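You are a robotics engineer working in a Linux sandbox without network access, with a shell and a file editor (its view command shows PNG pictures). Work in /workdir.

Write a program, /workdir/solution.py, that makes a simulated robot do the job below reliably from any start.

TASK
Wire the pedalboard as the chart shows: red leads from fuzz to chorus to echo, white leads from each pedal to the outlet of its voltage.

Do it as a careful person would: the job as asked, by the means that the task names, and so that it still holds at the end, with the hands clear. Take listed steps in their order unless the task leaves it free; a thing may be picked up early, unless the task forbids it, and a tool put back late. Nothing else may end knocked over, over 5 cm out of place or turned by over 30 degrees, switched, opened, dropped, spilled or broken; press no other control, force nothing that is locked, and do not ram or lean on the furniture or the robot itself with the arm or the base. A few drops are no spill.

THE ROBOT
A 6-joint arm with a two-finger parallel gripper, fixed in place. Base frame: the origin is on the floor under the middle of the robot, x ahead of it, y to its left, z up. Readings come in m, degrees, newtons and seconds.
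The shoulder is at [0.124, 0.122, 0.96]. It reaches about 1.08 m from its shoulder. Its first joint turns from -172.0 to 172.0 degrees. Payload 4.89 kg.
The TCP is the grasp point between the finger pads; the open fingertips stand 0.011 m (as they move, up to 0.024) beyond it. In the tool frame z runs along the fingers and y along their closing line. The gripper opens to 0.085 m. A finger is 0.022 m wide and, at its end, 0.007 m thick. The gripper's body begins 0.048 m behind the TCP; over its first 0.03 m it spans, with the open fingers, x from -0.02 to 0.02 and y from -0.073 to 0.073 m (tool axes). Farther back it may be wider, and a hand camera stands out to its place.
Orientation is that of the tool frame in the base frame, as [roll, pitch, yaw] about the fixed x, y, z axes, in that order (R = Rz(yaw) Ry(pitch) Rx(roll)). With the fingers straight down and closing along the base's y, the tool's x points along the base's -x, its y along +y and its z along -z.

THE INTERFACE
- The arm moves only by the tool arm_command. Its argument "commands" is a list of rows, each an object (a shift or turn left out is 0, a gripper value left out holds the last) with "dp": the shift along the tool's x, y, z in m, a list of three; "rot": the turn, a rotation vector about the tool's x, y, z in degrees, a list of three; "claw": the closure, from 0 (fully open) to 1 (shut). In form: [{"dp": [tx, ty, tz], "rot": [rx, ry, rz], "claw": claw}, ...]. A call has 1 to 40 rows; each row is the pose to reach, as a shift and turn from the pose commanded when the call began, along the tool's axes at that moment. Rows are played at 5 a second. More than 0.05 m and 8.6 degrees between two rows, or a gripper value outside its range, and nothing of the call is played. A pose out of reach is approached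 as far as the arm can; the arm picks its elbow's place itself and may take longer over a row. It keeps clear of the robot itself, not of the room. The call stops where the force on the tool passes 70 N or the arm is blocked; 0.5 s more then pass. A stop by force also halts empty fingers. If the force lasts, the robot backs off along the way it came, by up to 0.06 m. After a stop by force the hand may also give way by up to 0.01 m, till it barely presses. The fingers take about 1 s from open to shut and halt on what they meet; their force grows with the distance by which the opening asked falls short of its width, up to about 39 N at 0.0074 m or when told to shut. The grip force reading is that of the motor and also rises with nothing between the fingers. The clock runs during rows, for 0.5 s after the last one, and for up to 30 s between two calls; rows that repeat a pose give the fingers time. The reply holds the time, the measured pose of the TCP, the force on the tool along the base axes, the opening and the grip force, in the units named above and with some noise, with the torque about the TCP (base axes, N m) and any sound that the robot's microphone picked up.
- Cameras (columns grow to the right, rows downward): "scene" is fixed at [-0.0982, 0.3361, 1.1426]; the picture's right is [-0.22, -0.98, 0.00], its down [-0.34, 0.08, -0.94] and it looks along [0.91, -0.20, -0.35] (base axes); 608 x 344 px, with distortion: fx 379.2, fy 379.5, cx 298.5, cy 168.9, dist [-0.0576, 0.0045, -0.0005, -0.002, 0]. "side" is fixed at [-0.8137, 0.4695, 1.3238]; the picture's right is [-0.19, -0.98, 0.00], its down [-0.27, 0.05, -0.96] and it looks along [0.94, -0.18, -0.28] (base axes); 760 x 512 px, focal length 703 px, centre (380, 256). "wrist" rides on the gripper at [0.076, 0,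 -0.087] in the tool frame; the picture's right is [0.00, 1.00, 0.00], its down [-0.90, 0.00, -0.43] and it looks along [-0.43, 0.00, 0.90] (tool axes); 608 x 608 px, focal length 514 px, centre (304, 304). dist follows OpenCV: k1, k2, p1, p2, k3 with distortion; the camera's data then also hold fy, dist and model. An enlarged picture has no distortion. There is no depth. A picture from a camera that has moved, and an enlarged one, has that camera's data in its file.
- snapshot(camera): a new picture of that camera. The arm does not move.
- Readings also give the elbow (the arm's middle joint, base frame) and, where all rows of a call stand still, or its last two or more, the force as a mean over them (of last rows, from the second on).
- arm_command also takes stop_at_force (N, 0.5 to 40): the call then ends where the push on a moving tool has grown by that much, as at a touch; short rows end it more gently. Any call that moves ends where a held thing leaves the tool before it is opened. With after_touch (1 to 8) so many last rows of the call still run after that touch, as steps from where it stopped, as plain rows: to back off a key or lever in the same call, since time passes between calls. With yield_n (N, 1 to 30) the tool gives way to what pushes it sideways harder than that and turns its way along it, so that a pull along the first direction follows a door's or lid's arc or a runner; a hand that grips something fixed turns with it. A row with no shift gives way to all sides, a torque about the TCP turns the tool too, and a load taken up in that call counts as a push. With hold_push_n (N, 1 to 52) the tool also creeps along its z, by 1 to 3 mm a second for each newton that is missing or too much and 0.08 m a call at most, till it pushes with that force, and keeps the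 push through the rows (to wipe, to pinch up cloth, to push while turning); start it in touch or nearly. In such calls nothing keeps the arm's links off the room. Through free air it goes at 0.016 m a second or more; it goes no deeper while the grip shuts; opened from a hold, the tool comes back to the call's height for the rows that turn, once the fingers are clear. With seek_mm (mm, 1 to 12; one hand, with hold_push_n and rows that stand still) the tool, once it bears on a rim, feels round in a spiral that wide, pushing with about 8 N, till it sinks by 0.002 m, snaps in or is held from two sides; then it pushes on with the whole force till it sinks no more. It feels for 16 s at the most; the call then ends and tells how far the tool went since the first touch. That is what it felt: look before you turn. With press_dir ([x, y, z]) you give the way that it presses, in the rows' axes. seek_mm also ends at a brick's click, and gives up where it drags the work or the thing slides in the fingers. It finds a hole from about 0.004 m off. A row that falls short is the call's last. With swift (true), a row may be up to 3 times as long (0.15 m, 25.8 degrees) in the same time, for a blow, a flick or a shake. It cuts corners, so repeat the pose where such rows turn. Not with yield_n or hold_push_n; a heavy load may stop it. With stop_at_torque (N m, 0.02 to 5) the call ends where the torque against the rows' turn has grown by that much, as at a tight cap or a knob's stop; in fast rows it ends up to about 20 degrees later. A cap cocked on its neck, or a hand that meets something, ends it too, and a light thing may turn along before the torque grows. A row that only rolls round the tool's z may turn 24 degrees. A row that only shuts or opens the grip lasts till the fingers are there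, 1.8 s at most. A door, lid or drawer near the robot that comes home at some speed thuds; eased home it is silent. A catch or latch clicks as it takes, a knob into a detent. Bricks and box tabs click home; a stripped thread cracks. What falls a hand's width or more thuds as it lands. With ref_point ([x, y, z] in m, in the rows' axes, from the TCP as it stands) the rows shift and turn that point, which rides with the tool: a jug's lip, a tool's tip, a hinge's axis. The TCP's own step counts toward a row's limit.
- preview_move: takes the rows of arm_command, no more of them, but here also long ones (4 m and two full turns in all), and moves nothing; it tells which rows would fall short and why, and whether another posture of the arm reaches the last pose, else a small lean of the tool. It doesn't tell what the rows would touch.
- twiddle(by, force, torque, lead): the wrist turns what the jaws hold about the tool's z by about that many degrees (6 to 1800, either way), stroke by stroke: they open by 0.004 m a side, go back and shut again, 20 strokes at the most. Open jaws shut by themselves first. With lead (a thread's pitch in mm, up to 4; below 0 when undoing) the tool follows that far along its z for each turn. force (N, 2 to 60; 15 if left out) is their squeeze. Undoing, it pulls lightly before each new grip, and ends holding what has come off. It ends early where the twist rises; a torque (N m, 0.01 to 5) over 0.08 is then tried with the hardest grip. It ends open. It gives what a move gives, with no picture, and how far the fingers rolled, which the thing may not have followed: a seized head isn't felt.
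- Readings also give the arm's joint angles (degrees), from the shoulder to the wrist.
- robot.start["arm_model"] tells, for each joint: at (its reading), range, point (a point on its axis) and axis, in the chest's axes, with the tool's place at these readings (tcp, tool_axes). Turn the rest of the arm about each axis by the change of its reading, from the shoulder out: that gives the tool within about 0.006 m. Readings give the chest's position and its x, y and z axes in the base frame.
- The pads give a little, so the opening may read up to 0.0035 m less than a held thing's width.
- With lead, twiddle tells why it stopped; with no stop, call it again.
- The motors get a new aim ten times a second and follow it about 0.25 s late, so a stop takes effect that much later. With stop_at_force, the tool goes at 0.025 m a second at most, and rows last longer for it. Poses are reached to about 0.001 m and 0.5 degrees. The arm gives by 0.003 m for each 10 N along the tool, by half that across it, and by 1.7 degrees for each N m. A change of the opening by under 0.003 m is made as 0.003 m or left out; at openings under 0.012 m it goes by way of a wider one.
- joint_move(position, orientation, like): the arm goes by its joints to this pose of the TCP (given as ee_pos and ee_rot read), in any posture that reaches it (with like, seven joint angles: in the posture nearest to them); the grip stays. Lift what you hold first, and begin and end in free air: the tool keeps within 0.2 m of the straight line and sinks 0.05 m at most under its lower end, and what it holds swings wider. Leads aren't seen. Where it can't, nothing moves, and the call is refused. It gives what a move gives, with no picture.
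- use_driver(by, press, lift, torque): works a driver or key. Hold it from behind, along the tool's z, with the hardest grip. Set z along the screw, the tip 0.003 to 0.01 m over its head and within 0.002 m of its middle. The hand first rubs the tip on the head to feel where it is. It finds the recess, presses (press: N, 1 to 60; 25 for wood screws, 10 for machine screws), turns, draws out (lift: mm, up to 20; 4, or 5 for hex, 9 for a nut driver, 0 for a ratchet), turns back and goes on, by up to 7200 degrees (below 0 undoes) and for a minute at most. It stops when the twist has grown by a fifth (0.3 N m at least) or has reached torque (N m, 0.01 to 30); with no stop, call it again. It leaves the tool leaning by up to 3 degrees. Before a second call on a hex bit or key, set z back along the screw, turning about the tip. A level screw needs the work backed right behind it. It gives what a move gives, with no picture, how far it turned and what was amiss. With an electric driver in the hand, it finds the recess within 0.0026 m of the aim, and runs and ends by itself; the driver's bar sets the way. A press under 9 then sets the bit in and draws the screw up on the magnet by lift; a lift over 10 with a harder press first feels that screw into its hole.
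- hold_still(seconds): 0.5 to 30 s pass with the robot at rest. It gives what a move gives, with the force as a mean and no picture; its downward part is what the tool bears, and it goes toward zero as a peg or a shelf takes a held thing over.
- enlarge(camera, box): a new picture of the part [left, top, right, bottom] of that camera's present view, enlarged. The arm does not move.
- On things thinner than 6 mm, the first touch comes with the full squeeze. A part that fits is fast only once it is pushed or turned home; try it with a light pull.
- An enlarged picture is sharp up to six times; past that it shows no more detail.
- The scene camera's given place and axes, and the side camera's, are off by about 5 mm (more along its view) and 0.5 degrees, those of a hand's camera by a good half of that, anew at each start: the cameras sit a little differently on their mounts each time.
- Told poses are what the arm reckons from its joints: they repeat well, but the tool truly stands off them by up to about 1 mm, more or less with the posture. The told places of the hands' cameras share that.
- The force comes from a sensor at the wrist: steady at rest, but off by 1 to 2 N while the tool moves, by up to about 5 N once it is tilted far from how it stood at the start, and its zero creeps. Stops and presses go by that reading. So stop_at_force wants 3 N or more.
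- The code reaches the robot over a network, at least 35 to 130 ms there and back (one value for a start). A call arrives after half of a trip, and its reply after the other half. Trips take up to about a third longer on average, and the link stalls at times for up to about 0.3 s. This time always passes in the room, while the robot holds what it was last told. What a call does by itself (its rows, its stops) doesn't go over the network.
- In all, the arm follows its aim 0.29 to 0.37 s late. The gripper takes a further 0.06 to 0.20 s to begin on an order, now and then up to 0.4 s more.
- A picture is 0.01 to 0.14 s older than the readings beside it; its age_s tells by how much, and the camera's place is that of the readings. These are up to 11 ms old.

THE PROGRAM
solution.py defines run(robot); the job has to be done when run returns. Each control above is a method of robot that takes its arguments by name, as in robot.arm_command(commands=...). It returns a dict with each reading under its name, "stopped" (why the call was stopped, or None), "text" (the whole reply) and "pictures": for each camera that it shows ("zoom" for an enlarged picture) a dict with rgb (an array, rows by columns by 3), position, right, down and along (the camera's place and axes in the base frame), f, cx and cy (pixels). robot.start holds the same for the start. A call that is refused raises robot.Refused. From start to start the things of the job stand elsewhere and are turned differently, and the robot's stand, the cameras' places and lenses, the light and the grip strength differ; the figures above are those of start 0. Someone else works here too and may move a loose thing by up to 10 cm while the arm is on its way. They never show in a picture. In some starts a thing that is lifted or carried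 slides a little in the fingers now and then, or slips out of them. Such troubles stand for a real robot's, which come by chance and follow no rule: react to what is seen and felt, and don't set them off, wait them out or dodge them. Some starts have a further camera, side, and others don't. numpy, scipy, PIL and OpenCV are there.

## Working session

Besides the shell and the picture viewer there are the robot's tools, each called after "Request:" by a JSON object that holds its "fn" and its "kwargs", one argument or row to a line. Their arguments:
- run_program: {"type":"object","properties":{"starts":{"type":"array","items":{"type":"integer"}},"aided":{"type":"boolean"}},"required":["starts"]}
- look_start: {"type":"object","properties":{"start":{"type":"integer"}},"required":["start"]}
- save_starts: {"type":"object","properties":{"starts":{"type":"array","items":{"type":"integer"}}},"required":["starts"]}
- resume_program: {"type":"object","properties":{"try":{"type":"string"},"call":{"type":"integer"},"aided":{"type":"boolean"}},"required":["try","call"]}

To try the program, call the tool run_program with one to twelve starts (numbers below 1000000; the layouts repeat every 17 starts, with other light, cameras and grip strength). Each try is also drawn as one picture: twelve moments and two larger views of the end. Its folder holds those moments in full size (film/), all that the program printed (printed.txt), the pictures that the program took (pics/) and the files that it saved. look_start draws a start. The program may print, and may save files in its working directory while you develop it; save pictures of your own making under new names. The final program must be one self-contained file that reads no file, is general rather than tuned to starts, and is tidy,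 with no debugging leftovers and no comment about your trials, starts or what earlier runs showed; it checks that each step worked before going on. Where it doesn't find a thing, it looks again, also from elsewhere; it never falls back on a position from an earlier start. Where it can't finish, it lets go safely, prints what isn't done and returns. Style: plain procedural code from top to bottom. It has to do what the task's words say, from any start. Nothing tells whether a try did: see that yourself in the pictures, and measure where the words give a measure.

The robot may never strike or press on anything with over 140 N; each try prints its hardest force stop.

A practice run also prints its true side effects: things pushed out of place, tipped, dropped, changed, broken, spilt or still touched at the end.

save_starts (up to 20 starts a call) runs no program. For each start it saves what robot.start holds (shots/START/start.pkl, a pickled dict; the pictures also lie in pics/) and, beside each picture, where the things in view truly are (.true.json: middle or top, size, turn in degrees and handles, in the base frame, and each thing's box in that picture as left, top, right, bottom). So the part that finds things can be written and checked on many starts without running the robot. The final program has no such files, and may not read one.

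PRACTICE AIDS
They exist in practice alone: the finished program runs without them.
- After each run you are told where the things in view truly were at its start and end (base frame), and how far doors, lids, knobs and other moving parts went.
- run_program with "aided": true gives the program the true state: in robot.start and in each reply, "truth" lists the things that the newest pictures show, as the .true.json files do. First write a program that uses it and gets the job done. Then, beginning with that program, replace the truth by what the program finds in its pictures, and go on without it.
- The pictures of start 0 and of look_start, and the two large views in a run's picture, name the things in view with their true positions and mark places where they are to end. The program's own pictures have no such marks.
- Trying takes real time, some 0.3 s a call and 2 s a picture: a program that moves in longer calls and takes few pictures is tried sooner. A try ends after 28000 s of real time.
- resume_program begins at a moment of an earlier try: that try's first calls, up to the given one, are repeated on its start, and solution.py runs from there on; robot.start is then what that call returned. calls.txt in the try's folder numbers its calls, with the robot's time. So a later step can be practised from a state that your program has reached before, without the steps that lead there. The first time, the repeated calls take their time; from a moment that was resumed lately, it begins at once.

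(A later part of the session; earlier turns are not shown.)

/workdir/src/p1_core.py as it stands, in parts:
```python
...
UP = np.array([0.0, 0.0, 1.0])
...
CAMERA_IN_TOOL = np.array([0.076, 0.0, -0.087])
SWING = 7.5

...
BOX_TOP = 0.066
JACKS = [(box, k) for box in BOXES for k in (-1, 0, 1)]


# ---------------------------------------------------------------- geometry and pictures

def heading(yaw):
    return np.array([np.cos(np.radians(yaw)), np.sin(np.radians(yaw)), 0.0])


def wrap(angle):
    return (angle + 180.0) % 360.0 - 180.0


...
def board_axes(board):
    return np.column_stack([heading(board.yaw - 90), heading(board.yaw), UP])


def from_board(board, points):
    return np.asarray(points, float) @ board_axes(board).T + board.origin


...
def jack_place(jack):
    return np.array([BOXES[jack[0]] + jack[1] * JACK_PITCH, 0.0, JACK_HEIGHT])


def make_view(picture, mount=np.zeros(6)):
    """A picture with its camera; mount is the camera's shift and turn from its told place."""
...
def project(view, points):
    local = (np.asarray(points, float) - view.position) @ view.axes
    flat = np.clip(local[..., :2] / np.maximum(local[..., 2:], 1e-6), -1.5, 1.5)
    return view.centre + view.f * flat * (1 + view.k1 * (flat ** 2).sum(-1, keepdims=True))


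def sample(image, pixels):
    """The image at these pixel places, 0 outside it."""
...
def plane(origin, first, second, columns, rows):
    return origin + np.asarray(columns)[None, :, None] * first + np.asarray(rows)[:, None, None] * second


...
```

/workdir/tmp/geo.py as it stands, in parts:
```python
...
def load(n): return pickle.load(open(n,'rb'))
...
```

View /workdir/tmp/a.png

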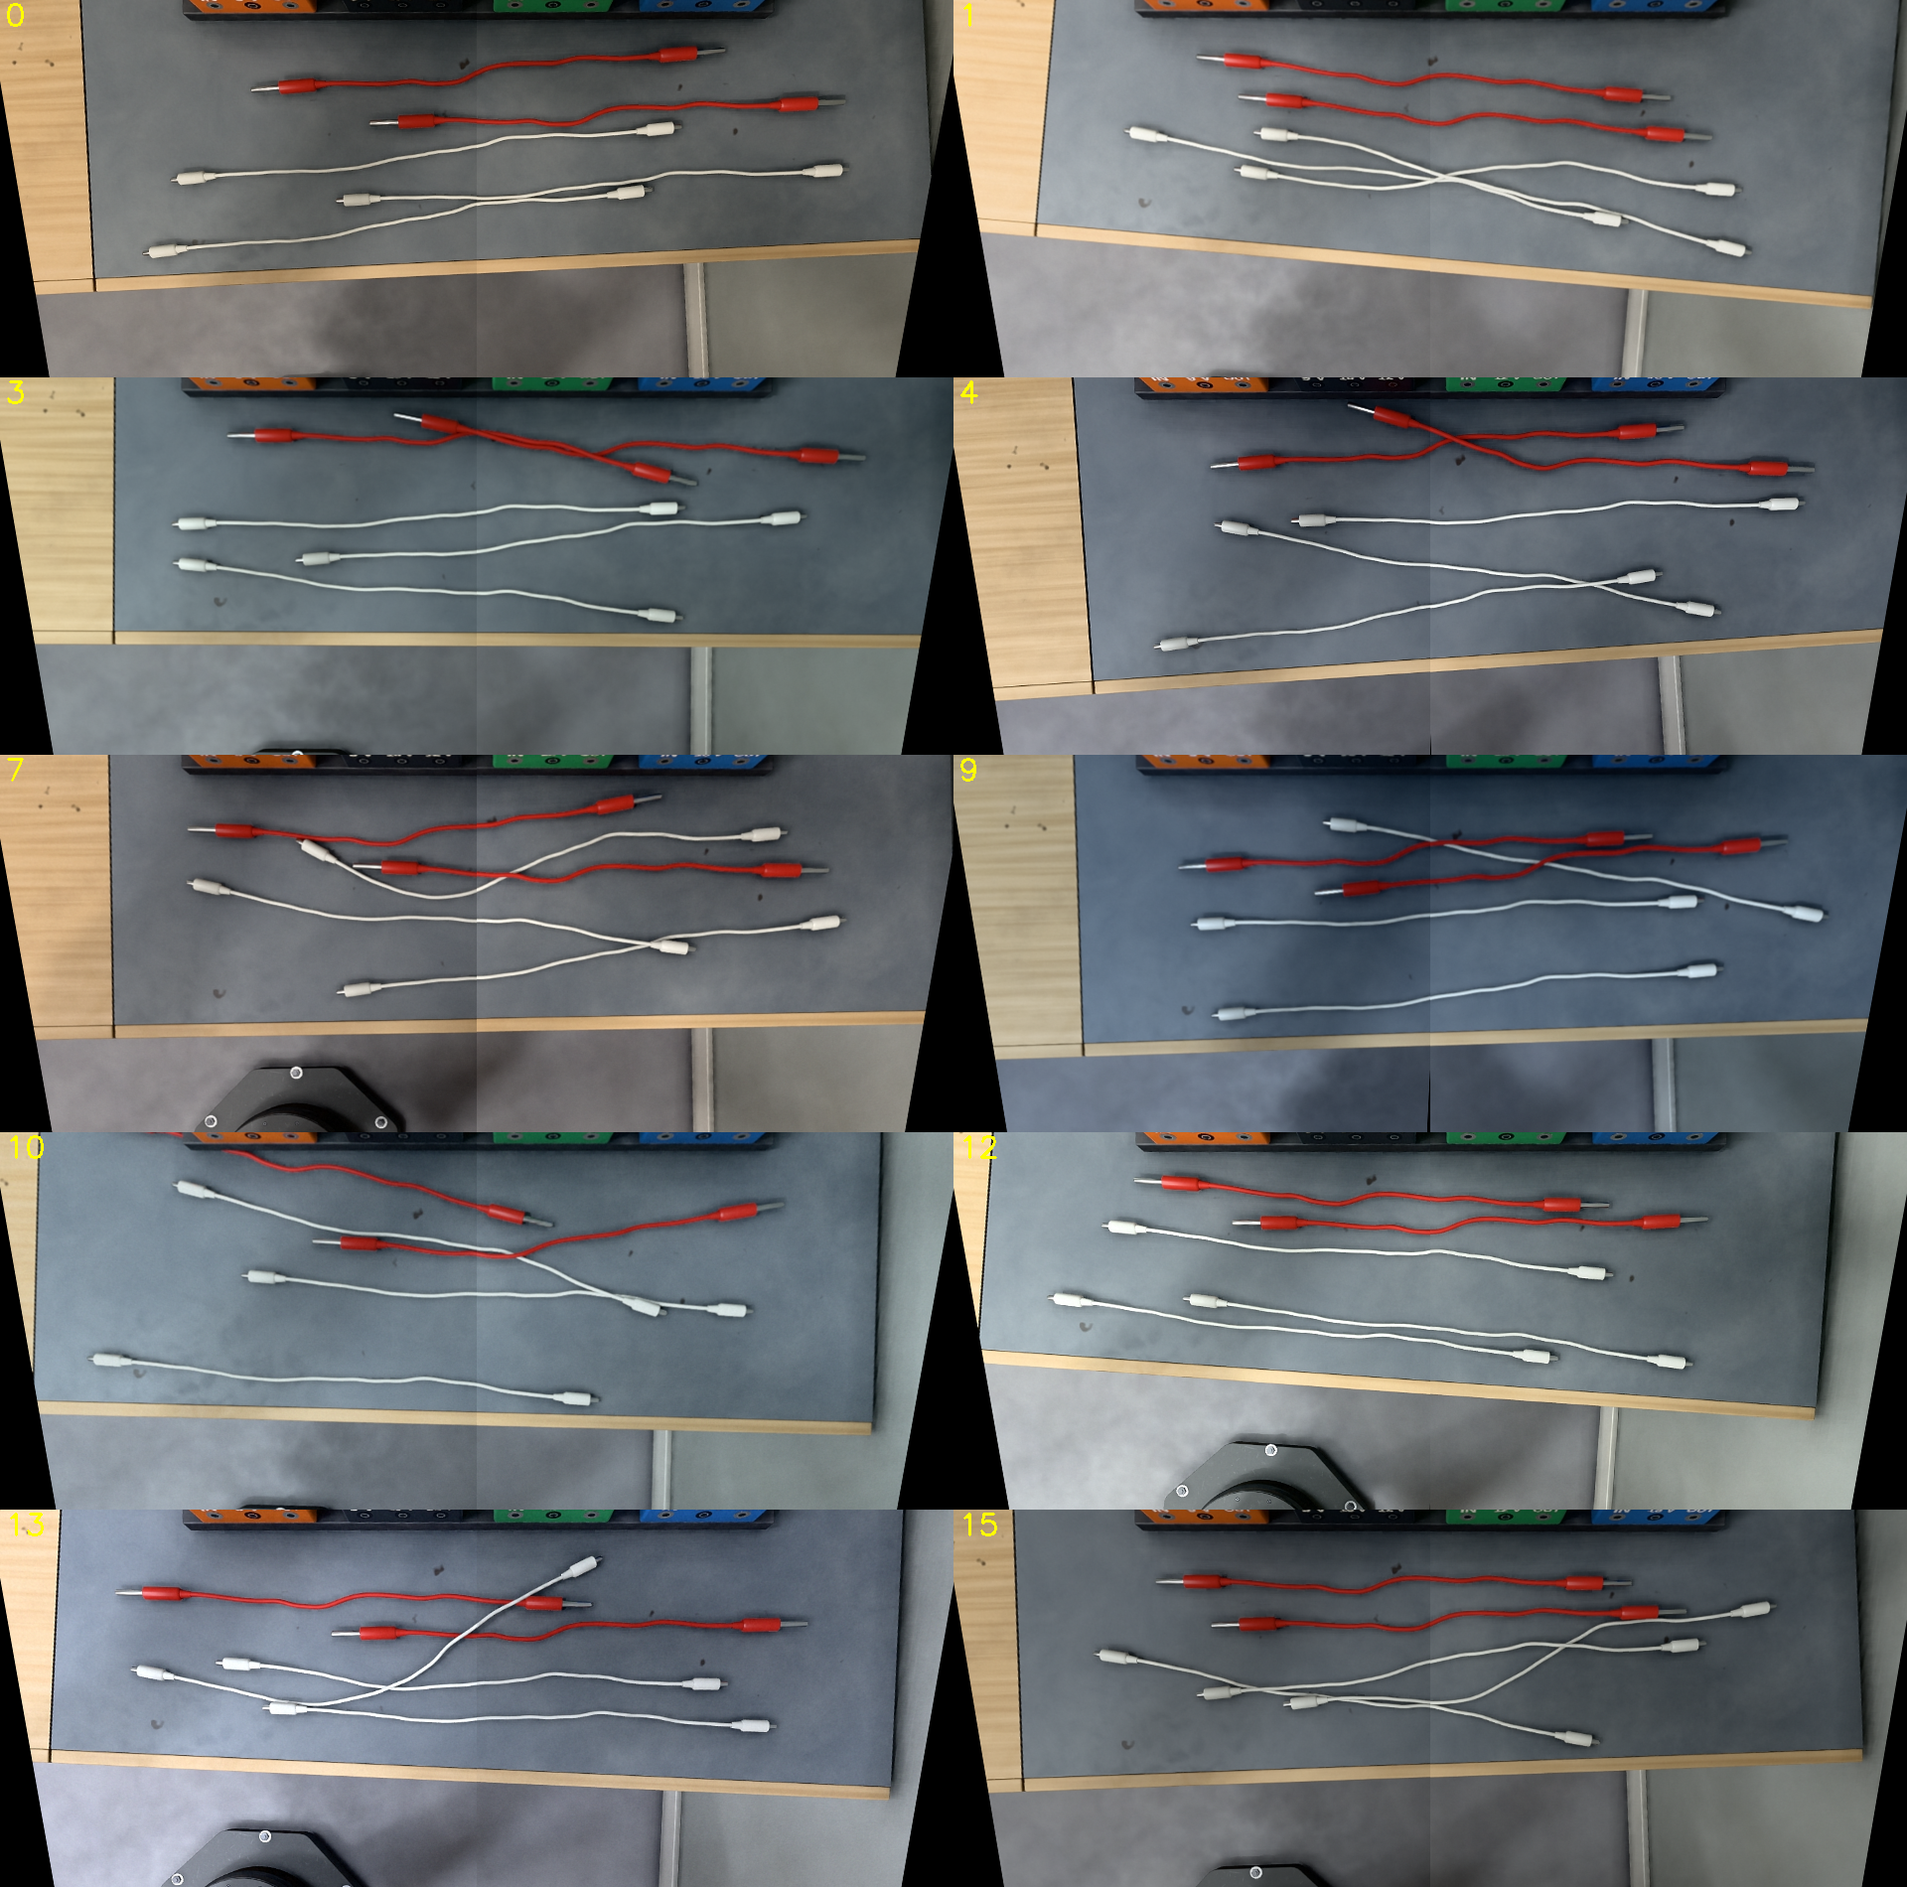

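```bash
cd /workdir; python3 - <<'E'
s=open('/workdir/src/p1_core.py').read()
s=s.replace('''for k in (-1, 0, 1)]
''','''for k in (-1, 0, 1)]

# The leads. Places on a plug count from the middle of its body toward its tip; back is where the
# cable leaves it, and length is that of the cable between the two plugs.
LEADS = {
    "red": Record(count=2, radius=0.0065, half=0.018, back=0.028, pin=0.030, cable=0.0023, length=0.335),
    "white": Record(count=3, radius=0.0057, half=0.013, back=0.023, pin=0.0095, cable=0.0018, length=0.430),
}
''',1)
open('/workdir/src/p1_core.py','w').write(s)
E
cat > src/p4_leads.py <<'E'


# ---------------------------------------------------------------- the leads

def bench_map(board, views, centre, size, cell):
    """Views taken from one spot, redrawn as one view straight down, with masks of the red and white leads."""
    axes = board_axes(board) * [1, -1, -1]
    position = np.mean([view.position for view in views], axis=0)
    corner = np.r_[centre[:2], board.origin[2] + 0.005] - axes[:, :2] @ size / 2
    grid = plane(corner, axes[:, 0], axes[:, 1], np.arange(0, size[0], cell), np.arange(0, size[1], cell))
    local = (corner - position) @ axes
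    top = Record(position=position, axes=axes, f=local[2] / cell, centre=-local[:2] / cell, k1=0.0, cell=cell)
    blocked = np.zeros(grid.shape[:2], np.uint8)
    corners = from_board(board, list(itertools.product((-0.292, 0.292), (-0.002, 0.15), (0.0, 0.022)))
                         + list(itertools.product((-0.27, 0.27), (-0.002, 0.13), (BOX_TOP + 0.002,))))
    cv2.fillConvexPoly(blocked, cv2.convexHull(np.int32(project(top, corners))), 1)
    top.rgb, inside = np.zeros(grid.shape, np.uint8), np.zeros(grid.shape[:2], np.float32)
    ratio = np.ones(grid.shape[:2], np.float32)
    for view in views:
        pixels = project(view, grid)
        rgb = sample(view.rgb, pixels)
        margin = np.minimum(pixels, np.array(view.rgb.shape[1::-1]) - 1 - pixels).min(-1).astype(np.float32)
        pale = cv2.GaussianBlur(rgb.min(-1), (0, 0), 0.6)
        usable = (margin > 0) & (blocked == 0) & (redness(rgb) < 0.2)
        ground = np.where(usable, pale, np.median(pale[usable]) if usable.any() else 1).astype(np.uint8)
        ground = cv2.medianBlur(ground, int(0.02 / cell) * 2 + 1)
        better = margin > inside
        top.rgb[better], inside[better] = rgb[better], margin[better]
        ratio[better] = (pale / np.maximum(ground, 40.0))[better]
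    top.seen = (inside > 1) & (blocked == 0)
    rise = np.where(top.seen, ratio - 1, 0)
    crest = cv2.dilate(rise, np.ones((int(0.002 / cell) * 2 + 1,) * 2))
    top.masks = {"red": np.float32(redness(top.rgb) * top.seen),
                 "white": np.float32(np.clip((rise - 0.07) / (np.clip(crest, 0.28, 0.9) - 0.07), 0, 1))}
    return top


def redness(rgb):
    red, green, blue = cv2.split(cv2.GaussianBlur(rgb, (0, 0), 0.6).astype(np.float32))
    return np.clip(((red - green - np.maximum(green - blue, 0)) / (red + 15) - 0.12) / 0.45, 0, 1)


def plug_pattern(colour):
    """Points in a plug's own plane, and weights that add up to 1 where a mask shows just that plug."""
    lead = LEADS[colour]
    x, y = np.mgrid[-0.036:0.03:0.001, -0.0105:0.0106:0.00075].reshape(2, -1)
    y_off, front = np.abs(y), x - lead.half
    parts = [((np.abs(x) < lead.half) & (y_off < lead.radius), 0.8),
             ((x < -lead.half) & (x > -lead.back - 0.008) & (y_off < lead.cable), 0.2),
             ((np.abs(x) < lead.half) & (y_off > lead.radius) & (y_off < lead.radius + 0.003), -0.3),
             ((x < -lead.half - 0.002) & (x > -lead.back) & (y_off > 0.005) & (y_off < 0.008), -0.12),
             ((front > 0) & (front < 0.007) & (y_off < lead.radius) & (y_off > 0.003 * (colour == "white")), -0.3),
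             ((front > 0.012) & (front < 0.017) & (y_off < 0.003), -0.12)]
    weights = sum(part * share / max(part.sum(), 1) for part, share in parts)
    return np.c_[x, y][weights != 0], weights[weights != 0]


def fit_plug(top, colour, place, yaw, reach):
    """The plug that fits the mask best near this place and heading."""
    points, weights = plug_pattern(colour)
    mask = np.minimum(1.4 * top.masks[colour], 1)
    best = np.array([place[0], place[1], yaw])
    for size in (reach, reach / 2, reach / 4, reach / 8, reach / 16):
        tries = best + np.array(list(itertools.product((0, -1, 1), repeat=3))) * [size, size, 3000 * size]
        ahead = np.array([heading(angle) for angle in tries[:, 2]])[:, None]
        spots = (np.c_[tries[:, :2], np.full(len(tries), place[2])][:, None]
                 + points[:, :1] * ahead + points[:, 1:] * np.cross(UP, ahead))
        scores = sample(mask, project(top, spots)) @ weights
        best = tries[scores.argmax()]
    return Record(colour=colour, place=np.r_[best[:2], place[2]], yaw=wrap(best[2]), score=float(scores.max()), jack=None)


def find_plugs(top, board, colour):
    """The likely loose plugs of one colour, best first."""
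    coarse = 0.0014
    mask = cv2.resize(np.minimum(1.4 * top.masks[colour], 1), None, fx=top.cell / coarse, fy=top.cell / coarse,
                      interpolation=cv2.INTER_AREA)
    points, weights = plug_pattern(colour)
    yaws, scores = np.arange(0, 360, 10), []
    for yaw in yaws:
        spots = (points[:, :1] * heading(yaw) + points[:, 1:] * heading(yaw + 90)) @ top.axes[:, :2]
        kernel = np.zeros((57, 57), np.float32)
        np.add.at(kernel, tuple(np.rint(spots[:, ::-1] / coarse + 28).astype(int).T), weights)
        scores.append(cv2.filter2D(mask, -1, kernel, borderType=cv2.BORDER_CONSTANT))
    best, which, plugs = np.max(scores, axis=0), np.argmax(scores, axis=0), []
    for _ in range(2 * LEADS[colour].count + 6):
        row, column = np.unravel_index(best.argmax(), best.shape)
        if best[row, column] < 0.42:
            break
        cv2.circle(best, (int(column), int(row)), 6, 0, -1)
        place = unproject(top, (np.array([column, row]) + 0.5) * coarse / top.cell - 0.5,
                          board.origin[2] + LEADS[colour].radius)
        plugs.append(fit_plug(top, colour, place, yaws[which[row, column]], 0.002))
    kept = []
    for plug in sorted(plugs, key=lambda plug: -plug.score):
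        gaps = [(plug.place - other.place) / [1, 1, 1] for other in kept]
        if plug.score > 0.5 and all(abs(gap @ heading(other.yaw)) > 1.6 * LEADS[colour].half
                                    or abs(gap @ heading(other.yaw + 90)) > 0.009 for gap, other in zip(gaps, kept)):
            kept.append(plug)
    return kept


def unproject(view, pixel, height):
    sight = view.axes @ np.r_[(pixel - view.centre) / view.f, 1]
    return view.position + sight * (height - view.position[2]) / sight[2]


def seated_plug(board, colour, jack):
    return Record(colour=colour, place=from_board(board, jack_place(jack) - [0, LEADS[colour].half, 0]),
                  yaw=board.yaw, score=1.0, jack=jack)


def cable_root(plug):
    return plug.place - LEADS[plug.colour].back * heading(plug.yaw)


def trace(top, board, plug, ends, length):
    """Follow the cable out of a plug. Returns {index of an end: (cost, path)}, under None how far it shows."""
    lead, stride = LEADS[plug.colour], 0.004
    other = top.masks["white" if plug.colour == "red" else "red"]
    own = cv2.GaussianBlur(top.masks[plug.colour], (0, 0), 0.0007 / top.cell)
    likely = np.maximum(own, np.where(top.seen, 0.6 * cv2.dilate(other, np.ones((3, 3))), 0.35)).astype(np.float32)
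    turns = np.array([-24, -16, -10, -6, -3, 0, 3, 6, 10, 16, 24.0])
    floor, root = board.origin[2] + lead.cable, cable_root(plug)
    places = root + np.array([-0.001, 0, 0.001])[:, None] * heading(plug.yaw + 90)
    yaws, costs = np.full(3, plug.yaw + 180), np.zeros(3)
    history, best_costs, arrivals = [(places, None)], [0.0], {}
    for count in range(1, int(length / stride) + 10):
        fall = min(count * stride / (DROOP if plug.jack else 0.03), 1)
        height = root[2] + (floor - root[2]) * fall ** 2 * (3 - 2 * fall)
        parents = np.repeat(np.arange(len(yaws)), len(turns))
        yaws = (yaws[:, None] + turns).ravel()
        drop = np.clip(height - places[0, 2], -0.9 * stride, 0.9 * stride)
        run = np.sqrt(stride ** 2 - drop ** 2)
        ahead = np.c_[run * np.cos(np.radians(yaws)), run * np.sin(np.radians(yaws)), np.full(len(yaws), drop)]
        places = places[parents] + ahead
        shown = sample(likely, project(top, np.stack([places, places - ahead / 2], axis=1)))
        costs = (costs[:, None] + (turns / 9) ** 2).ravel() + 4 * ((1 - shown) ** 2).sum(1)
        order = np.argsort(costs)
        order = order[costs[order] < costs[order[0]] + 45]
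        keys = (np.floor(places[order, :2] / 0.0009) @ [1e7, 1e3]) + np.floor(yaws[order] % 360 / 3)
        order = order[np.sort(np.unique(keys, return_index=True)[1])][:1500]
        places, yaws, costs = places[order], yaws[order], costs[order]
        history.append((places, parents[order]))
        best_costs.append(costs[0])
        for index, end in enumerate(ends):
            gap = (cable_root(end) - places)[:, :2]
            along, aside = gap @ heading(end.yaw)[:2], gap @ heading(end.yaw + 90)[:2]
            surplus = (count * stride + along - length) / (0.008 if plug.jack else 0.003)
            total = (costs + (aside / 0.001) ** 2 + (wrap(yaws - end.yaw) / 12) ** 2 + 8 * np.log1p(surplus ** 2 / 4)
                     + (best_costs[-1] / count + 0.3) * max(length / stride - count, 0)
                     + 1e4 * ((along < 0) | (along > stride)))
            if end is not plug and total.min() < arrivals.get(index, (500,))[0]:
                arrivals[index] = (total.min(), count, total.argmin())
    lost = np.nonzero(np.array(best_costs[6:]) - best_costs[:-6] > 22)[0]
    arrivals[None] = (0.0, lost[0] + 2 if len(lost) else int(length / stride), 0)
    paths = {}
    for index, (cost, count, state) in arrivals.items():
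        path = []
        for places, parents in history[count::-1]:
            path.append(places[state])
            state = None if parents is None else parents[state]
        paths[index] = (cost, np.array(path[::-1]))
    return paths


def pair_plugs(top, board, colour, seated, wanted):
    """Sort the plugs of one colour into leads: records of two plugs, the path between them and a margin of trust.

    seated are plugs whose other end is still loose; an end that is not found is None."""
    lost = 170.0
    plugs = seated + find_plugs(top, board, colour)[:2 * wanted - len(seated) + 3]
    traces = [trace(top, board, plug, plugs, LEADS[colour].length) for plug in plugs]
    links = {}
    for a, b in itertools.permutations(range(len(plugs)), 2):
        if b in traces[a] and not plugs[b].jack:
            cost = traces[a][b][0] + 80 * (2 - plugs[a].score - plugs[b].score)
            if cost < links.get((b, a), np.inf):
                links.pop((b, a), None)
                links[a, b] = cost
    links.update({(a, None): lost + 80 * (1 - plug.score) for a, plug in enumerate(plugs)})
    choices = []
    for count in range(wanted + 1):
        for choice in itertools.combinations(links, count):
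            used = [index for link in choice for index in link if index is not None]
            if len(set(used)) == len(used) and set(range(len(seated))) <= set(used):
                choices.append((sum(map(links.get, choice)) + (wanted - count) * (lost + 40), choice))
    choices.sort(key=lambda choice: choice[0])
    leads = []
    for a, b in choices[0][1]:
        rival = next((cost for cost, choice in choices if (a, b) not in choice), np.inf)
        leads.append(Record(plugs=[plugs[a], None if b is None else plugs[b]], path=traces[a][b][1],
                            cost=links[a, b], margin=rival - choices[0][0]))
    return leads
E
sed -i 's/^SWING = 7.5/SWING = 7.5\nDROOP = 0.12/' src/p1_core.py
cat > tmp/t5.py <<'E'
import sys,pickle,time,glob
for f in ('p1_core','p2_arm','p3_board','p4_leads'): exec(open(f'src/{f}.py').read())
ims=[]
for r in sorted(glob.glob('runs/008_*'),key=lambda s:int(s.split('start')[1])):
    d=pickle.load(open(r+'/data.pkl','rb'))
    b=Record(origin=d['board'][0]-[0,0,0.001],yaw=d['board'][1])
    t=time.time()
    top=bench_map(b,[make_view(p,d['mount']) for p in d['pan']],from_board(b,[0,-0.125,0]),np.array([1.0,0.44]),0.0007)
    im=np.dstack([top.masks['red']*255,top.masks['white']*200,top.masks['white']*200+(~top.seen)*50]).astype(np.uint8)
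    T=d['truth'];P=[(i,np.array(x['centre'])) for i,x in enumerate(T) if 'plug' in x['name']]
    print(r.split('start')[1],round(time.time()-t,1))
    for col in LEADS:
        print('  scores',[round(p.score,2) for p in find_plugs(top,b,col)])
        for L in pair_plugs(top,b,col,[],LEADS[col].count):
            ids=[];er=[]
            for p in L.plugs:
                if p is None: ids.append(None);continue
                k=LEADS[col];c=p.place+heading(p.yaw)*(k.half+k.pin-k.back)/2
                i,q=min(P,key=lambda z:np.linalg.norm(z[1]-c));ids.append(i);er.append((round(1000*(c-q)@heading(p.yaw),1),round(1000*(c-q)@heading(p.yaw+90),1)))
                cv2.arrowedLine(im,tuple(np.int32(project(top,p.place))),tuple(np.int32(project(top,p.place+0.04*heading(p.yaw)))),(255,255,0),2)
            ln=np.linalg.norm(np.diff(np.vstack([L.path]+([cable_root(L.plugs[1])] if L.plugs[1] else [])),axis=0),axis=1).sum()
            print('    ',col,ids,'ok' if None not in ids and abs(ids[0]-ids[1])==1 else 'BAD',round(ln,4),round(L.cost),round(L.margin),[(float(a),float(c)) for a,c in er])
            cv2.polylines(im,[np.int32(project(top,L.path))],False,(0,0,255),1)
    print('   t',round(time.time()-t,1))
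    ims.append(cv2.resize(im,(950,418),interpolation=cv2.INTER_AREA))
cv2.imwrite('tmp/a.png',np.vstack([np.hstack(ims[i:i+2]) for i in range(0,10,2)])[:,:,::-1])
E
python3 tmp/t5.py
```

```text
0 0.4
  scores [0.92, 0.9, 0.87, 0.85]
     red [4, 5] ok 0.3371 20 156 [(0.3, 0.1), (6.3, 0.9)]
     red [1, 2] ok 0.3367 24 155 [(1.0, 0.7), (4.7, 0.6)]
  scores [0.96, 0.95, 0.95, 0.91, 0.9, 0.85, 0.75, 0.73, 0.72]
     white [11, 10] ok 0.436 27 117 [(4.8, 0.4), (0.0, 0.3)]
     white [7, 8] ok 0.4359 25 118 [(0.4, 0.8), (3.9, -0.1)]
     white [13, 14] ok 0.4359 41 103 [(0.4, 1.6), (3.7, -0.3)]
   t 9.5
1 0.3
  scores [0.91, 0.89, 0.88, 0.87]
     red [4, 5] ok 0.3367 21 156 [(3.6, -2.1), (2.1, 1.5)]
     red [1, 2] ok 0.3369 23 156 [(3.7, -3.0), (1.5, 1.6)]
  scores [0.95, 0.95, 0.93, 0.91, 0.9, 0.85, 0.78, 0.74, 0.71]
     white [11, 10] ok 0.4359 27 38 [(1.5, 1.1), (4.0, -1.7)]
     white [8, 7] ok 0.4333 29 38 [(1.1, 0.8), (3.1, -1.4)]
     white [13, 14] ok 0.4359 36 141 [(4.5, -1.2), (-0.0, 0.6)]
   t 10.1
3 0.3
  scores [0.88, 0.87, 0.84, 0.81, 0.7, 0.67]
     red [1, 2] ok 0.3367 23 64 [(2.8, 0.2), (3.0, -0.8)]
     red [5, 4] ok 0.3366 31 55 [(3.1, -1.7), (2.6, 0.3)]
  scores [0.96, 0.95, 0.94, 0.93, 0.92, 0.9, 0.76, 0.74]
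     white [10, 11] ok 0.4359 15 159 [(2.1, 0.0), (1.7, -1.8)]
     white [7, 8] ok 0.436 17 158 [(3.2, -0.2), (1.2, -1.3)]
     white [13, 14] ok 0.4359 20 153 [(3.5, -0.1), (1.2, -0.9)]
   t 9.8
4 0.3
  scores [0.89, 0.86, 0.85, 0.84]
     red [2, 1] ok 0.3367 24 155 [(3.0, 0.1), (2.9, 1.5)]
     red [5, 4] ok 0.3374 27 154 [(4.4, 0.1), (3.0, 0.6)]
  scores [0.96, 0.96, 0.95, 0.95, 0.93, 0.89, 0.75, 0.74]
     white [11, 10] ok 0.436 21 152 [(2.1, -1.2), (2.7, 2.3)]
     white [8, 7] ok 0.436 14 159 [(3.2, -0.5), (2.1, 1.1)]
     white [13, 14] ok 0.436 17 157 [(2.3, 1.3), (2.5, -0.1)]
   t 8.9
7 0.3
  scores [0.87, 0.87, 0.83, 0.83]
     red [1, 2] ok 0.3376 26 154 [(3.5, 0.5), (4.0, -1.7)]
     red [5, 4] ok 0.337 27 153 [(4.2, -1.1), (1.7, 1.4)]
  scores [0.95, 0.93, 0.93, 0.9, 0.9, 0.88, 0.75, 0.73, 0.73]
     white [10, 11] ok 0.4361 24 128 [(3.5, 0.7), (1.9, -1.5)]
     white [13, 14] ok 0.4361 24 128 [(2.2, 0.7), (3.5, -2.4)]
     white [7, 8] ok 0.4363 32 121 [(2.2, 1.3), (3.6, -1.7)]
   t 9.8
9 0.3
  scores [0.91, 0.9, 0.86, 0.86]
     red [1, 2] ok 0.3366 23 155 [(0.8, 1.5), (4.3, -0.8)]
     red [5, 4] ok 0.3373 21 156 [(5.8, 0.1), (0.8, 1.2)]
  scores [0.96, 0.95, 0.94, 0.93, 0.93, 0.91, 0.77, 0.77, 0.77, 0.73, 0.71]
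     white [8, 7] ok 0.436 14 161 [(4.5, -0.4), (1.4, 1.1)]
     white [11, 10] ok 0.4363 24 152 [(5.2, 0.6), (1.0, 0.3)]
     white [13, 14] ok 0.436 17 157 [(0.7, 1.0), (5.0, -0.1)]
   t 9.8
10 0.3
  scores [0.92, 0.91, 0.89, 0.87]
     red [5, 4] ok 0.3366 18 158 [(5.1, 1.6), (0.3, -2.2)]
     red [1, 2] ok 0.337 85 92 [(3.6, -2.5), (2.8, 1.6)]
  scores [0.95, 0.95, 0.93, 0.92, 0.89, 0.87, 0.77, 0.76, 0.74]
     white [14, 13] ok 0.4333 35 76 [(2.7, 1.4), (1.5, -1.9)]
     white [7, 8] ok 0.4359 31 80 [(1.9, -1.1), (2.3, 1.6)]
     white [10, 11] ok 0.4359 24 88 [(0.2, -1.2), (3.8, 1.0)]
   t 9.3
12 0.3
  scores [0.92, 0.89, 0.89, 0.89]
     red [5, 4] ok 0.3365 19 158 [(2.1, 1.8), (3.2, 0.1)]
     red [2, 1] ok 0.3366 21 157 [(1.6, 0.7), (4.0, 0.2)]
  scores [0.96, 0.96, 0.95, 0.92, 0.92, 0.89, 0.79, 0.75]
     white [7, 8] ok 0.4359 19 120 [(3.5, 0.5), (0.4, 1.2)]
     white [10, 11] ok 0.4335 20 119 [(2.8, 0.5), (0.8, 1.2)]
     white [13, 14] ok 0.4359 28 111 [(3.7, 1.0), (0.3, 1.0)]
   t 9.7
13 0.3
  scores [0.93, 0.91, 0.89, 0.82]
     red [4, 5] ok 0.3372 21 155 [(2.0, 1.3), (4.7, -0.7)]
     red [2, 1] ok 0.3368 27 150 [(2.5, -1.3), (2.9, 1.2)]
  scores [0.97, 0.96, 0.95, 0.92, 0.9, 0.8, 0.79, 0.72]
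     white [11, 10] ok 0.436 20 79 [(2.1, -0.8), (2.5, 1.3)]
     white [7, 8] ok 0.4363 46 53 [(3.6, 1.5), (1.8, -0.3)]
     white [13, 14] ok 0.436 29 70 [(2.2, 0.8), (3.0, -0.3)]
   t 10.0
15 0.3
  scores [0.91, 0.9, 0.89, 0.87]
     red [5, 4] ok 0.3367 19 158 [(1.9, -1.5), (3.9, 0.9)]
     red [1, 2] ok 0.3367 22 157 [(4.4, 1.2), (1.3, -1.5)]
  scores [0.96, 0.95, 0.95, 0.9, 0.9, 0.87, 0.8, 0.76, 0.75, 0.72]
     white [7, 8] ok 0.436 29 91 [(4.2, 1.7), (1.3, -1.9)]
     white [13, 14] ok 0.4359 19 101 [(3.4, 1.5), (0.6, -1.5)]
     white [10, 11] ok 0.4359 21 98 [(2.4, 1.2), (1.1, -1.9)]
   t 10.6
```

```bash
cd /workdir; ls; ls src tmp runs; wc -l src/*; cat src/p1_core.py src/p2_arm.py
```

```text
pics
runs
shots
solution.py
src
start0
tmp
runs:
002_start4
003_start2
004_start2
005_start2
006_start0
006_start1
006_start9
007_start5
007_start6
008_start0
008_start1
008_start10
008_start12
008_start13
008_start15
008_start3
008_start4
008_start7
008_start9

src:
p1_core.py
p2_arm.py
p3_board.py
p4_leads.py

tmp:
a.png
b.png
base.py
collect.py
geo.py
mont.py
plug.png
plug2.png
sc.png
sd.png
show.py
t1.py
t2.py
t3.py
t4.py
t5.py
wr.png
  122 src/p1_core.py
  127 src/p2_arm.py
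  172 src/p3_board.py
  194 src/p4_leads.py
  615 total
"""Wire a pedalboard: two red patch leads from pedal to pedal, three white leads to the power supply."""
import itertools
from types import SimpleNamespace as Record

import cv2
import numpy as np
from scipy import ndimage
from scipy.optimize import least_squares
from scipy.spatial.transform import Rotation

UP = np.array([0.0, 0.0, 1.0])
BENCH_HEIGHT = 0.74
CAMERA_IN_TOOL = np.array([0.076, 0.0, -0.087])
SWING = 7.5
DROOP = 0.12

# The pedalboard, in its own frame: x along the row of boxes from fuzz to echo, y into the
# boxes from the mouths of the jacks, z up from the bench.
BOXES = {"fuzz": -0.213, "supply": -0.071, "chorus": 0.071, "echo": 0.213}
JACK_PITCH = 0.036
JACK_HEIGHT = 0.041
BOX_TOP = 0.066
JACKS = [(box, k) for box in BOXES for k in (-1, 0, 1)]

# The leads. Places on a plug count from the middle of its body toward its tip; back is where the
# cable leaves it, and length is that of the cable between the two plugs.
LEADS = {
    "red": Record(count=2, radius=0.0065, half=0.018, back=0.028, pin=0.030, cable=0.0023, length=0.335),
    "white": Record(count=3, radius=0.0057, half=0.013, back=0.023, pin=0.0095, cable=0.0018, length=0.430),
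}


# ---------------------------------------------------------------- geometry and pictures

def heading(yaw):
    return np.array([np.cos(np.radians(yaw)), np.sin(np.radians(yaw)), 0.0])


def wrap(angle):
    return (angle + 180.0) % 360.0 - 180.0


def tool_axes(angles):
    """Tool frame for (yaw, pitch, roll): the camera looks toward yaw, pitch leans the fingers that way."""
    yaw, pitch, roll = angles
    return Rotation.from_euler("ZXY", [yaw, roll, -pitch], degrees=True).as_matrix() * [-1, 1, -1]


def board_axes(board):
    return np.column_stack([heading(board.yaw - 90), heading(board.yaw), UP])


def from_board(board, points):
    return np.asarray(points, float) @ board_axes(board).T + board.origin


def to_board(board, points):
    return (np.asarray(points, float) - board.origin) @ board_axes(board)


def jack_place(jack):
    return np.array([BOXES[jack[0]] + jack[1] * JACK_PITCH, 0.0, JACK_HEIGHT])


def make_view(picture, mount=np.zeros(6)):
    """A picture with its camera; mount is the camera's shift and turn from its told place."""
    axes = np.column_stack([picture["right"], picture["down"], picture["along"]])
    return Record(picture=picture, rgb=np.ascontiguousarray(picture["rgb"]),
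                  position=np.asarray(picture["position"]) + axes @ mount[:3],
                  axes=axes @ Rotation.from_rotvec(mount[3:]).as_matrix(),
                  f=picture["f"], centre=np.array([picture["cx"], picture["cy"]]) - 0.5,
                  k1=picture["dist"][0] if "dist" in picture else 0.0)


def project(view, points):
    local = (np.asarray(points, float) - view.position) @ view.axes
    flat = np.clip(local[..., :2] / np.maximum(local[..., 2:], 1e-6), -1.5, 1.5)
    return view.centre + view.f * flat * (1 + view.k1 * (flat ** 2).sum(-1, keepdims=True))


def sample(image, pixels):
    """The image at these pixel places, 0 outside it."""
    pixels = np.asarray(pixels, np.float32)
    rows = pixels.reshape(-1, pixels.shape[-2], 2)
    values = np.concatenate([cv2.remap(image, rows[i:i + 30000], None, cv2.INTER_LINEAR)
                             for i in range(0, len(rows), 30000)])
    return values.reshape(pixels.shape[:-1] + image.shape[2:])


def plane(origin, first, second, columns, rows):
    return origin + np.asarray(columns)[None, :, None] * first + np.asarray(rows)[:, None, None] * second


def pedal_colours(rgb):
    hue, sat, val = cv2.split(cv2.cvtColor(rgb, cv2.COLOR_RGB2HSV))
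    masks = [(hue >= 5) & (hue <= 18) & (sat > 150), (hue >= 55) & (hue <= 88) & (sat > 80),
             (hue >= 98) & (hue <= 118) & (sat > 155)]
    return (np.dstack(masks) & (val > 45)[..., None]).astype(np.float32)


def find_board_roughly(views):
    """The board whose orange, green and blue tops best fit all the views, or None."""
    cell = 0.005
    xs, ys = np.arange(-0.2, 1.4, cell), np.arange(-1.2, 1.2, cell)
    grid = plane(UP * (BENCH_HEIGHT + BOX_TOP - 0.01), np.eye(3)[0], np.eye(3)[1], xs, ys)
    colour = np.zeros(grid.shape, np.float32)
    for view in views:
        pixels = project(view, grid)
        tops = cv2.GaussianBlur(sample(pedal_colours(view.rgb), pixels), (0, 0), 5)
        colour += tops - 0.6 * cv2.GaussianBlur(tops, (0, 0), 12)
    best = Record(score=0.0)
    for yaw in np.arange(-120.0, 120.0, 1.5):
        fits = []
        for k, box in enumerate(("fuzz", "chorus", "echo")):
            shift = (heading(yaw - 90) * BOXES[box] + heading(yaw) * 0.06)[:2] / cell
            fits.append(cv2.warpAffine(np.ascontiguousarray(colour[..., k]), np.c_[np.eye(2), -shift],
                                       (len(xs), len(ys))))
        score = np.cbrt(np.prod(np.maximum(fits, 0), axis=0))
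        row, column = np.unravel_index(score.argmax(), score.shape)
        if score[row, column] > best.score:
            best = Record(score=score[row, column], yaw=yaw, origin=np.array([xs[column], ys[row], BENCH_HEIGHT]))
    return best if best.score > 0.2 else None


# ---------------------------------------------------------------- the arm

class Trouble(Exception):
    """A step did not work out; the caller may look again and retry."""


def arm_pose(model, joints):
    """Place and axes of the tool at these joint angles, and how the joints move it."""
    turn, shift, axes, points = np.eye(3), np.zeros(3), [], []
    for angle, zero, point, axis in zip(joints, model["at"], model["point"], model["axis"]):
        axes.append(turn @ axis)
        points.append(turn @ point + shift)
        turn = turn @ cv2.Rodrigues(np.radians(angle - zero) * np.array(axis, float))[0]
        shift = points[-1] - turn @ point
    place = turn @ model["tcp"] + shift
    rates = np.vstack([np.cross(axes, place - np.array(points)).T, np.array(axes).T])
    return place + model["chest"], turn @ np.array(model["tool_axes"]).T, rates


def reachable(job, place, angles):
    """Whether the arm takes this pose in its usual posture, well within its joints' ranges."""
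    model = job.model
    bearing = np.degrees(np.arctan2(place[1], place[0]))
    joints = np.array([bearing - 15, 15, 0, 100, 115, 90, bearing - 15 - angles[0]], float)
    axes = tool_axes(angles)
    for _ in range(25):
        now, now_axes, rates = arm_pose(model, joints)
        miss = np.r_[place - now, cv2.Rodrigues(axes @ now_axes.T)[0].ravel()]
        if np.linalg.norm(miss) < 1e-3:
            low, high = np.array(model["range"], float).T
            spare = np.array([4, 4, -1, 4, 4, 4, 3])
            return bool(np.all((joints > low + spare) & (joints < high - spare)) and joints[3] > 16 and 25 < joints[5] < 155)
        step = np.degrees(rates.T @ np.linalg.solve(rates @ rates.T + 1e-4 * np.eye(6), miss))
        joints += step * min(1.0, 25 / np.abs(step).max())
    return False


def note(job, reply):
    job.reply = reply
    job.place = np.array(reply["ee_pos"], float)
    job.axes = Rotation.from_euler("xyz", reply["ee_rot"], degrees=True).as_matrix()
    yaw, roll, pitch = Rotation.from_matrix(job.axes * [-1, 1, -1]).as_euler("ZXY", degrees=True)
    wrist = reply["joint angles"][0] - reply["joint angles"][6]
    job.angles = np.array([wrist + wrap(yaw - wrist), -pitch, roll])
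    return reply


def move(job, *poses, step=0.04, opening=None, settle=0, **options):
    """Go through the poses (place, angles) in straight lines. Returns why it stopped early, or None."""
    path, last = [], (job.place, job.angles)
    for place, angles in poses:
        place, angles = np.array(place, float), np.array(angles, float)
        count = int(max(np.linalg.norm(place - last[0]) / step, np.abs(angles - last[1]).sum() / 7.5)) + 1
        path += [(last[0] + (place - last[0]) * k / count, last[1] + (angles - last[1]) * k / count)
                 for k in range(1, count + 1)]
        last = (place, angles)
    path += [last] * settle
    origin, axes = job.place, job.axes
    for first in range(0, len(path), 36):
        part = path[first:first + 36]
        rows = [{"dp": (axes.T @ (place - origin)).tolist(),
                 "rot": Rotation.from_matrix(axes.T @ tool_axes(angles)).as_rotvec(degrees=True).tolist()}
                for place, angles in part]
        if opening is not None:
            rows = [dict(row, claw=1 - opening / 0.085) for row in rows]
        stopped = note(job, job.robot.arm_command(commands=rows, **options))["stopped"]
        if stopped:
            return stopped
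        origin, axes = part[-1][0], tool_axes(part[-1][1])
    return None


def travel(job, pose, opening=None, height=0.15):
    """Take the empty hand to a pose, over everything on the bench."""
    place, angles = pose
    level = BENCH_HEIGHT + height
    ways = [(job.place + UP * (level - job.place[2]), job.angles)] if job.place[2] < level - 0.005 else []
    if ways and move(job, *ways):
        raise Trouble("the hand met something on its way up")
    ways = [(place + UP * (level - place[2]), angles)] if place[2] < level - 0.005 else []
    if move(job, *ways, pose, opening=opening, settle=2):
        raise Trouble("the hand met something on its way")


def look(job, box=None):
    if box is None:
        return make_view(job.robot.snapshot(camera="wrist")["pictures"]["wrist"], job.mount)
    return make_view(job.robot.enlarge(camera="wrist", box=list(box))["pictures"]["zoom"], job.mount)


def camera_pose(target, distance, yaw, pitch, raised=0.0):
    """Tool pose from which the hand camera sees target, so many degrees above the middle of its picture."""
    axes = tool_axes((yaw, pitch, 0))
    slant = np.radians(25.5 - raised)
    sight = axes @ [-np.sin(slant), 0, np.cos(slant)]
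    return target - distance * sight - axes @ CAMERA_IN_TOOL, np.array([yaw, pitch, 0.0])


def swung(pose, axis, angle):
    """The pose after turning the hand about its camera."""
    place, angles = pose
    before = tool_axes(angles)
    after = Rotation.from_rotvec(axis * angle, degrees=True).as_matrix() @ before
    yaw, roll, pitch = Rotation.from_matrix(after * [-1, 1, -1]).as_euler("ZXY", degrees=True)
    return place + (before - after) @ CAMERA_IN_TOOL, np.array([angles[0] + wrap(yaw - angles[0]), -pitch, roll])


def overhead_pose(job, board, front):
    """A pose high over the bench that shows the strip so far before the board, with room to swing."""
    target = from_board(board, [0, -front, 0])
    for _ in range(12):
        for pitch in (-10, -3, 4, 11):
            pose = camera_pose(target, 0.6, board.yaw, pitch, 8)
            if all(reachable(job, *swung(pose, heading(board.yaw), angle)) for angle in (-SWING, SWING)):
                return pose
        target = target * [0.94, 0.94, 1]
    raise Trouble("no view of the bench is within reach")


def new_job(robot):
    start = robot.start
    job = Record(robot=robot, mount=np.zeros(6), board=None,
                 model=dict(start["arm_model"], chest=np.array(start["chest position"], float)))
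    note(job, start)
    return job
```

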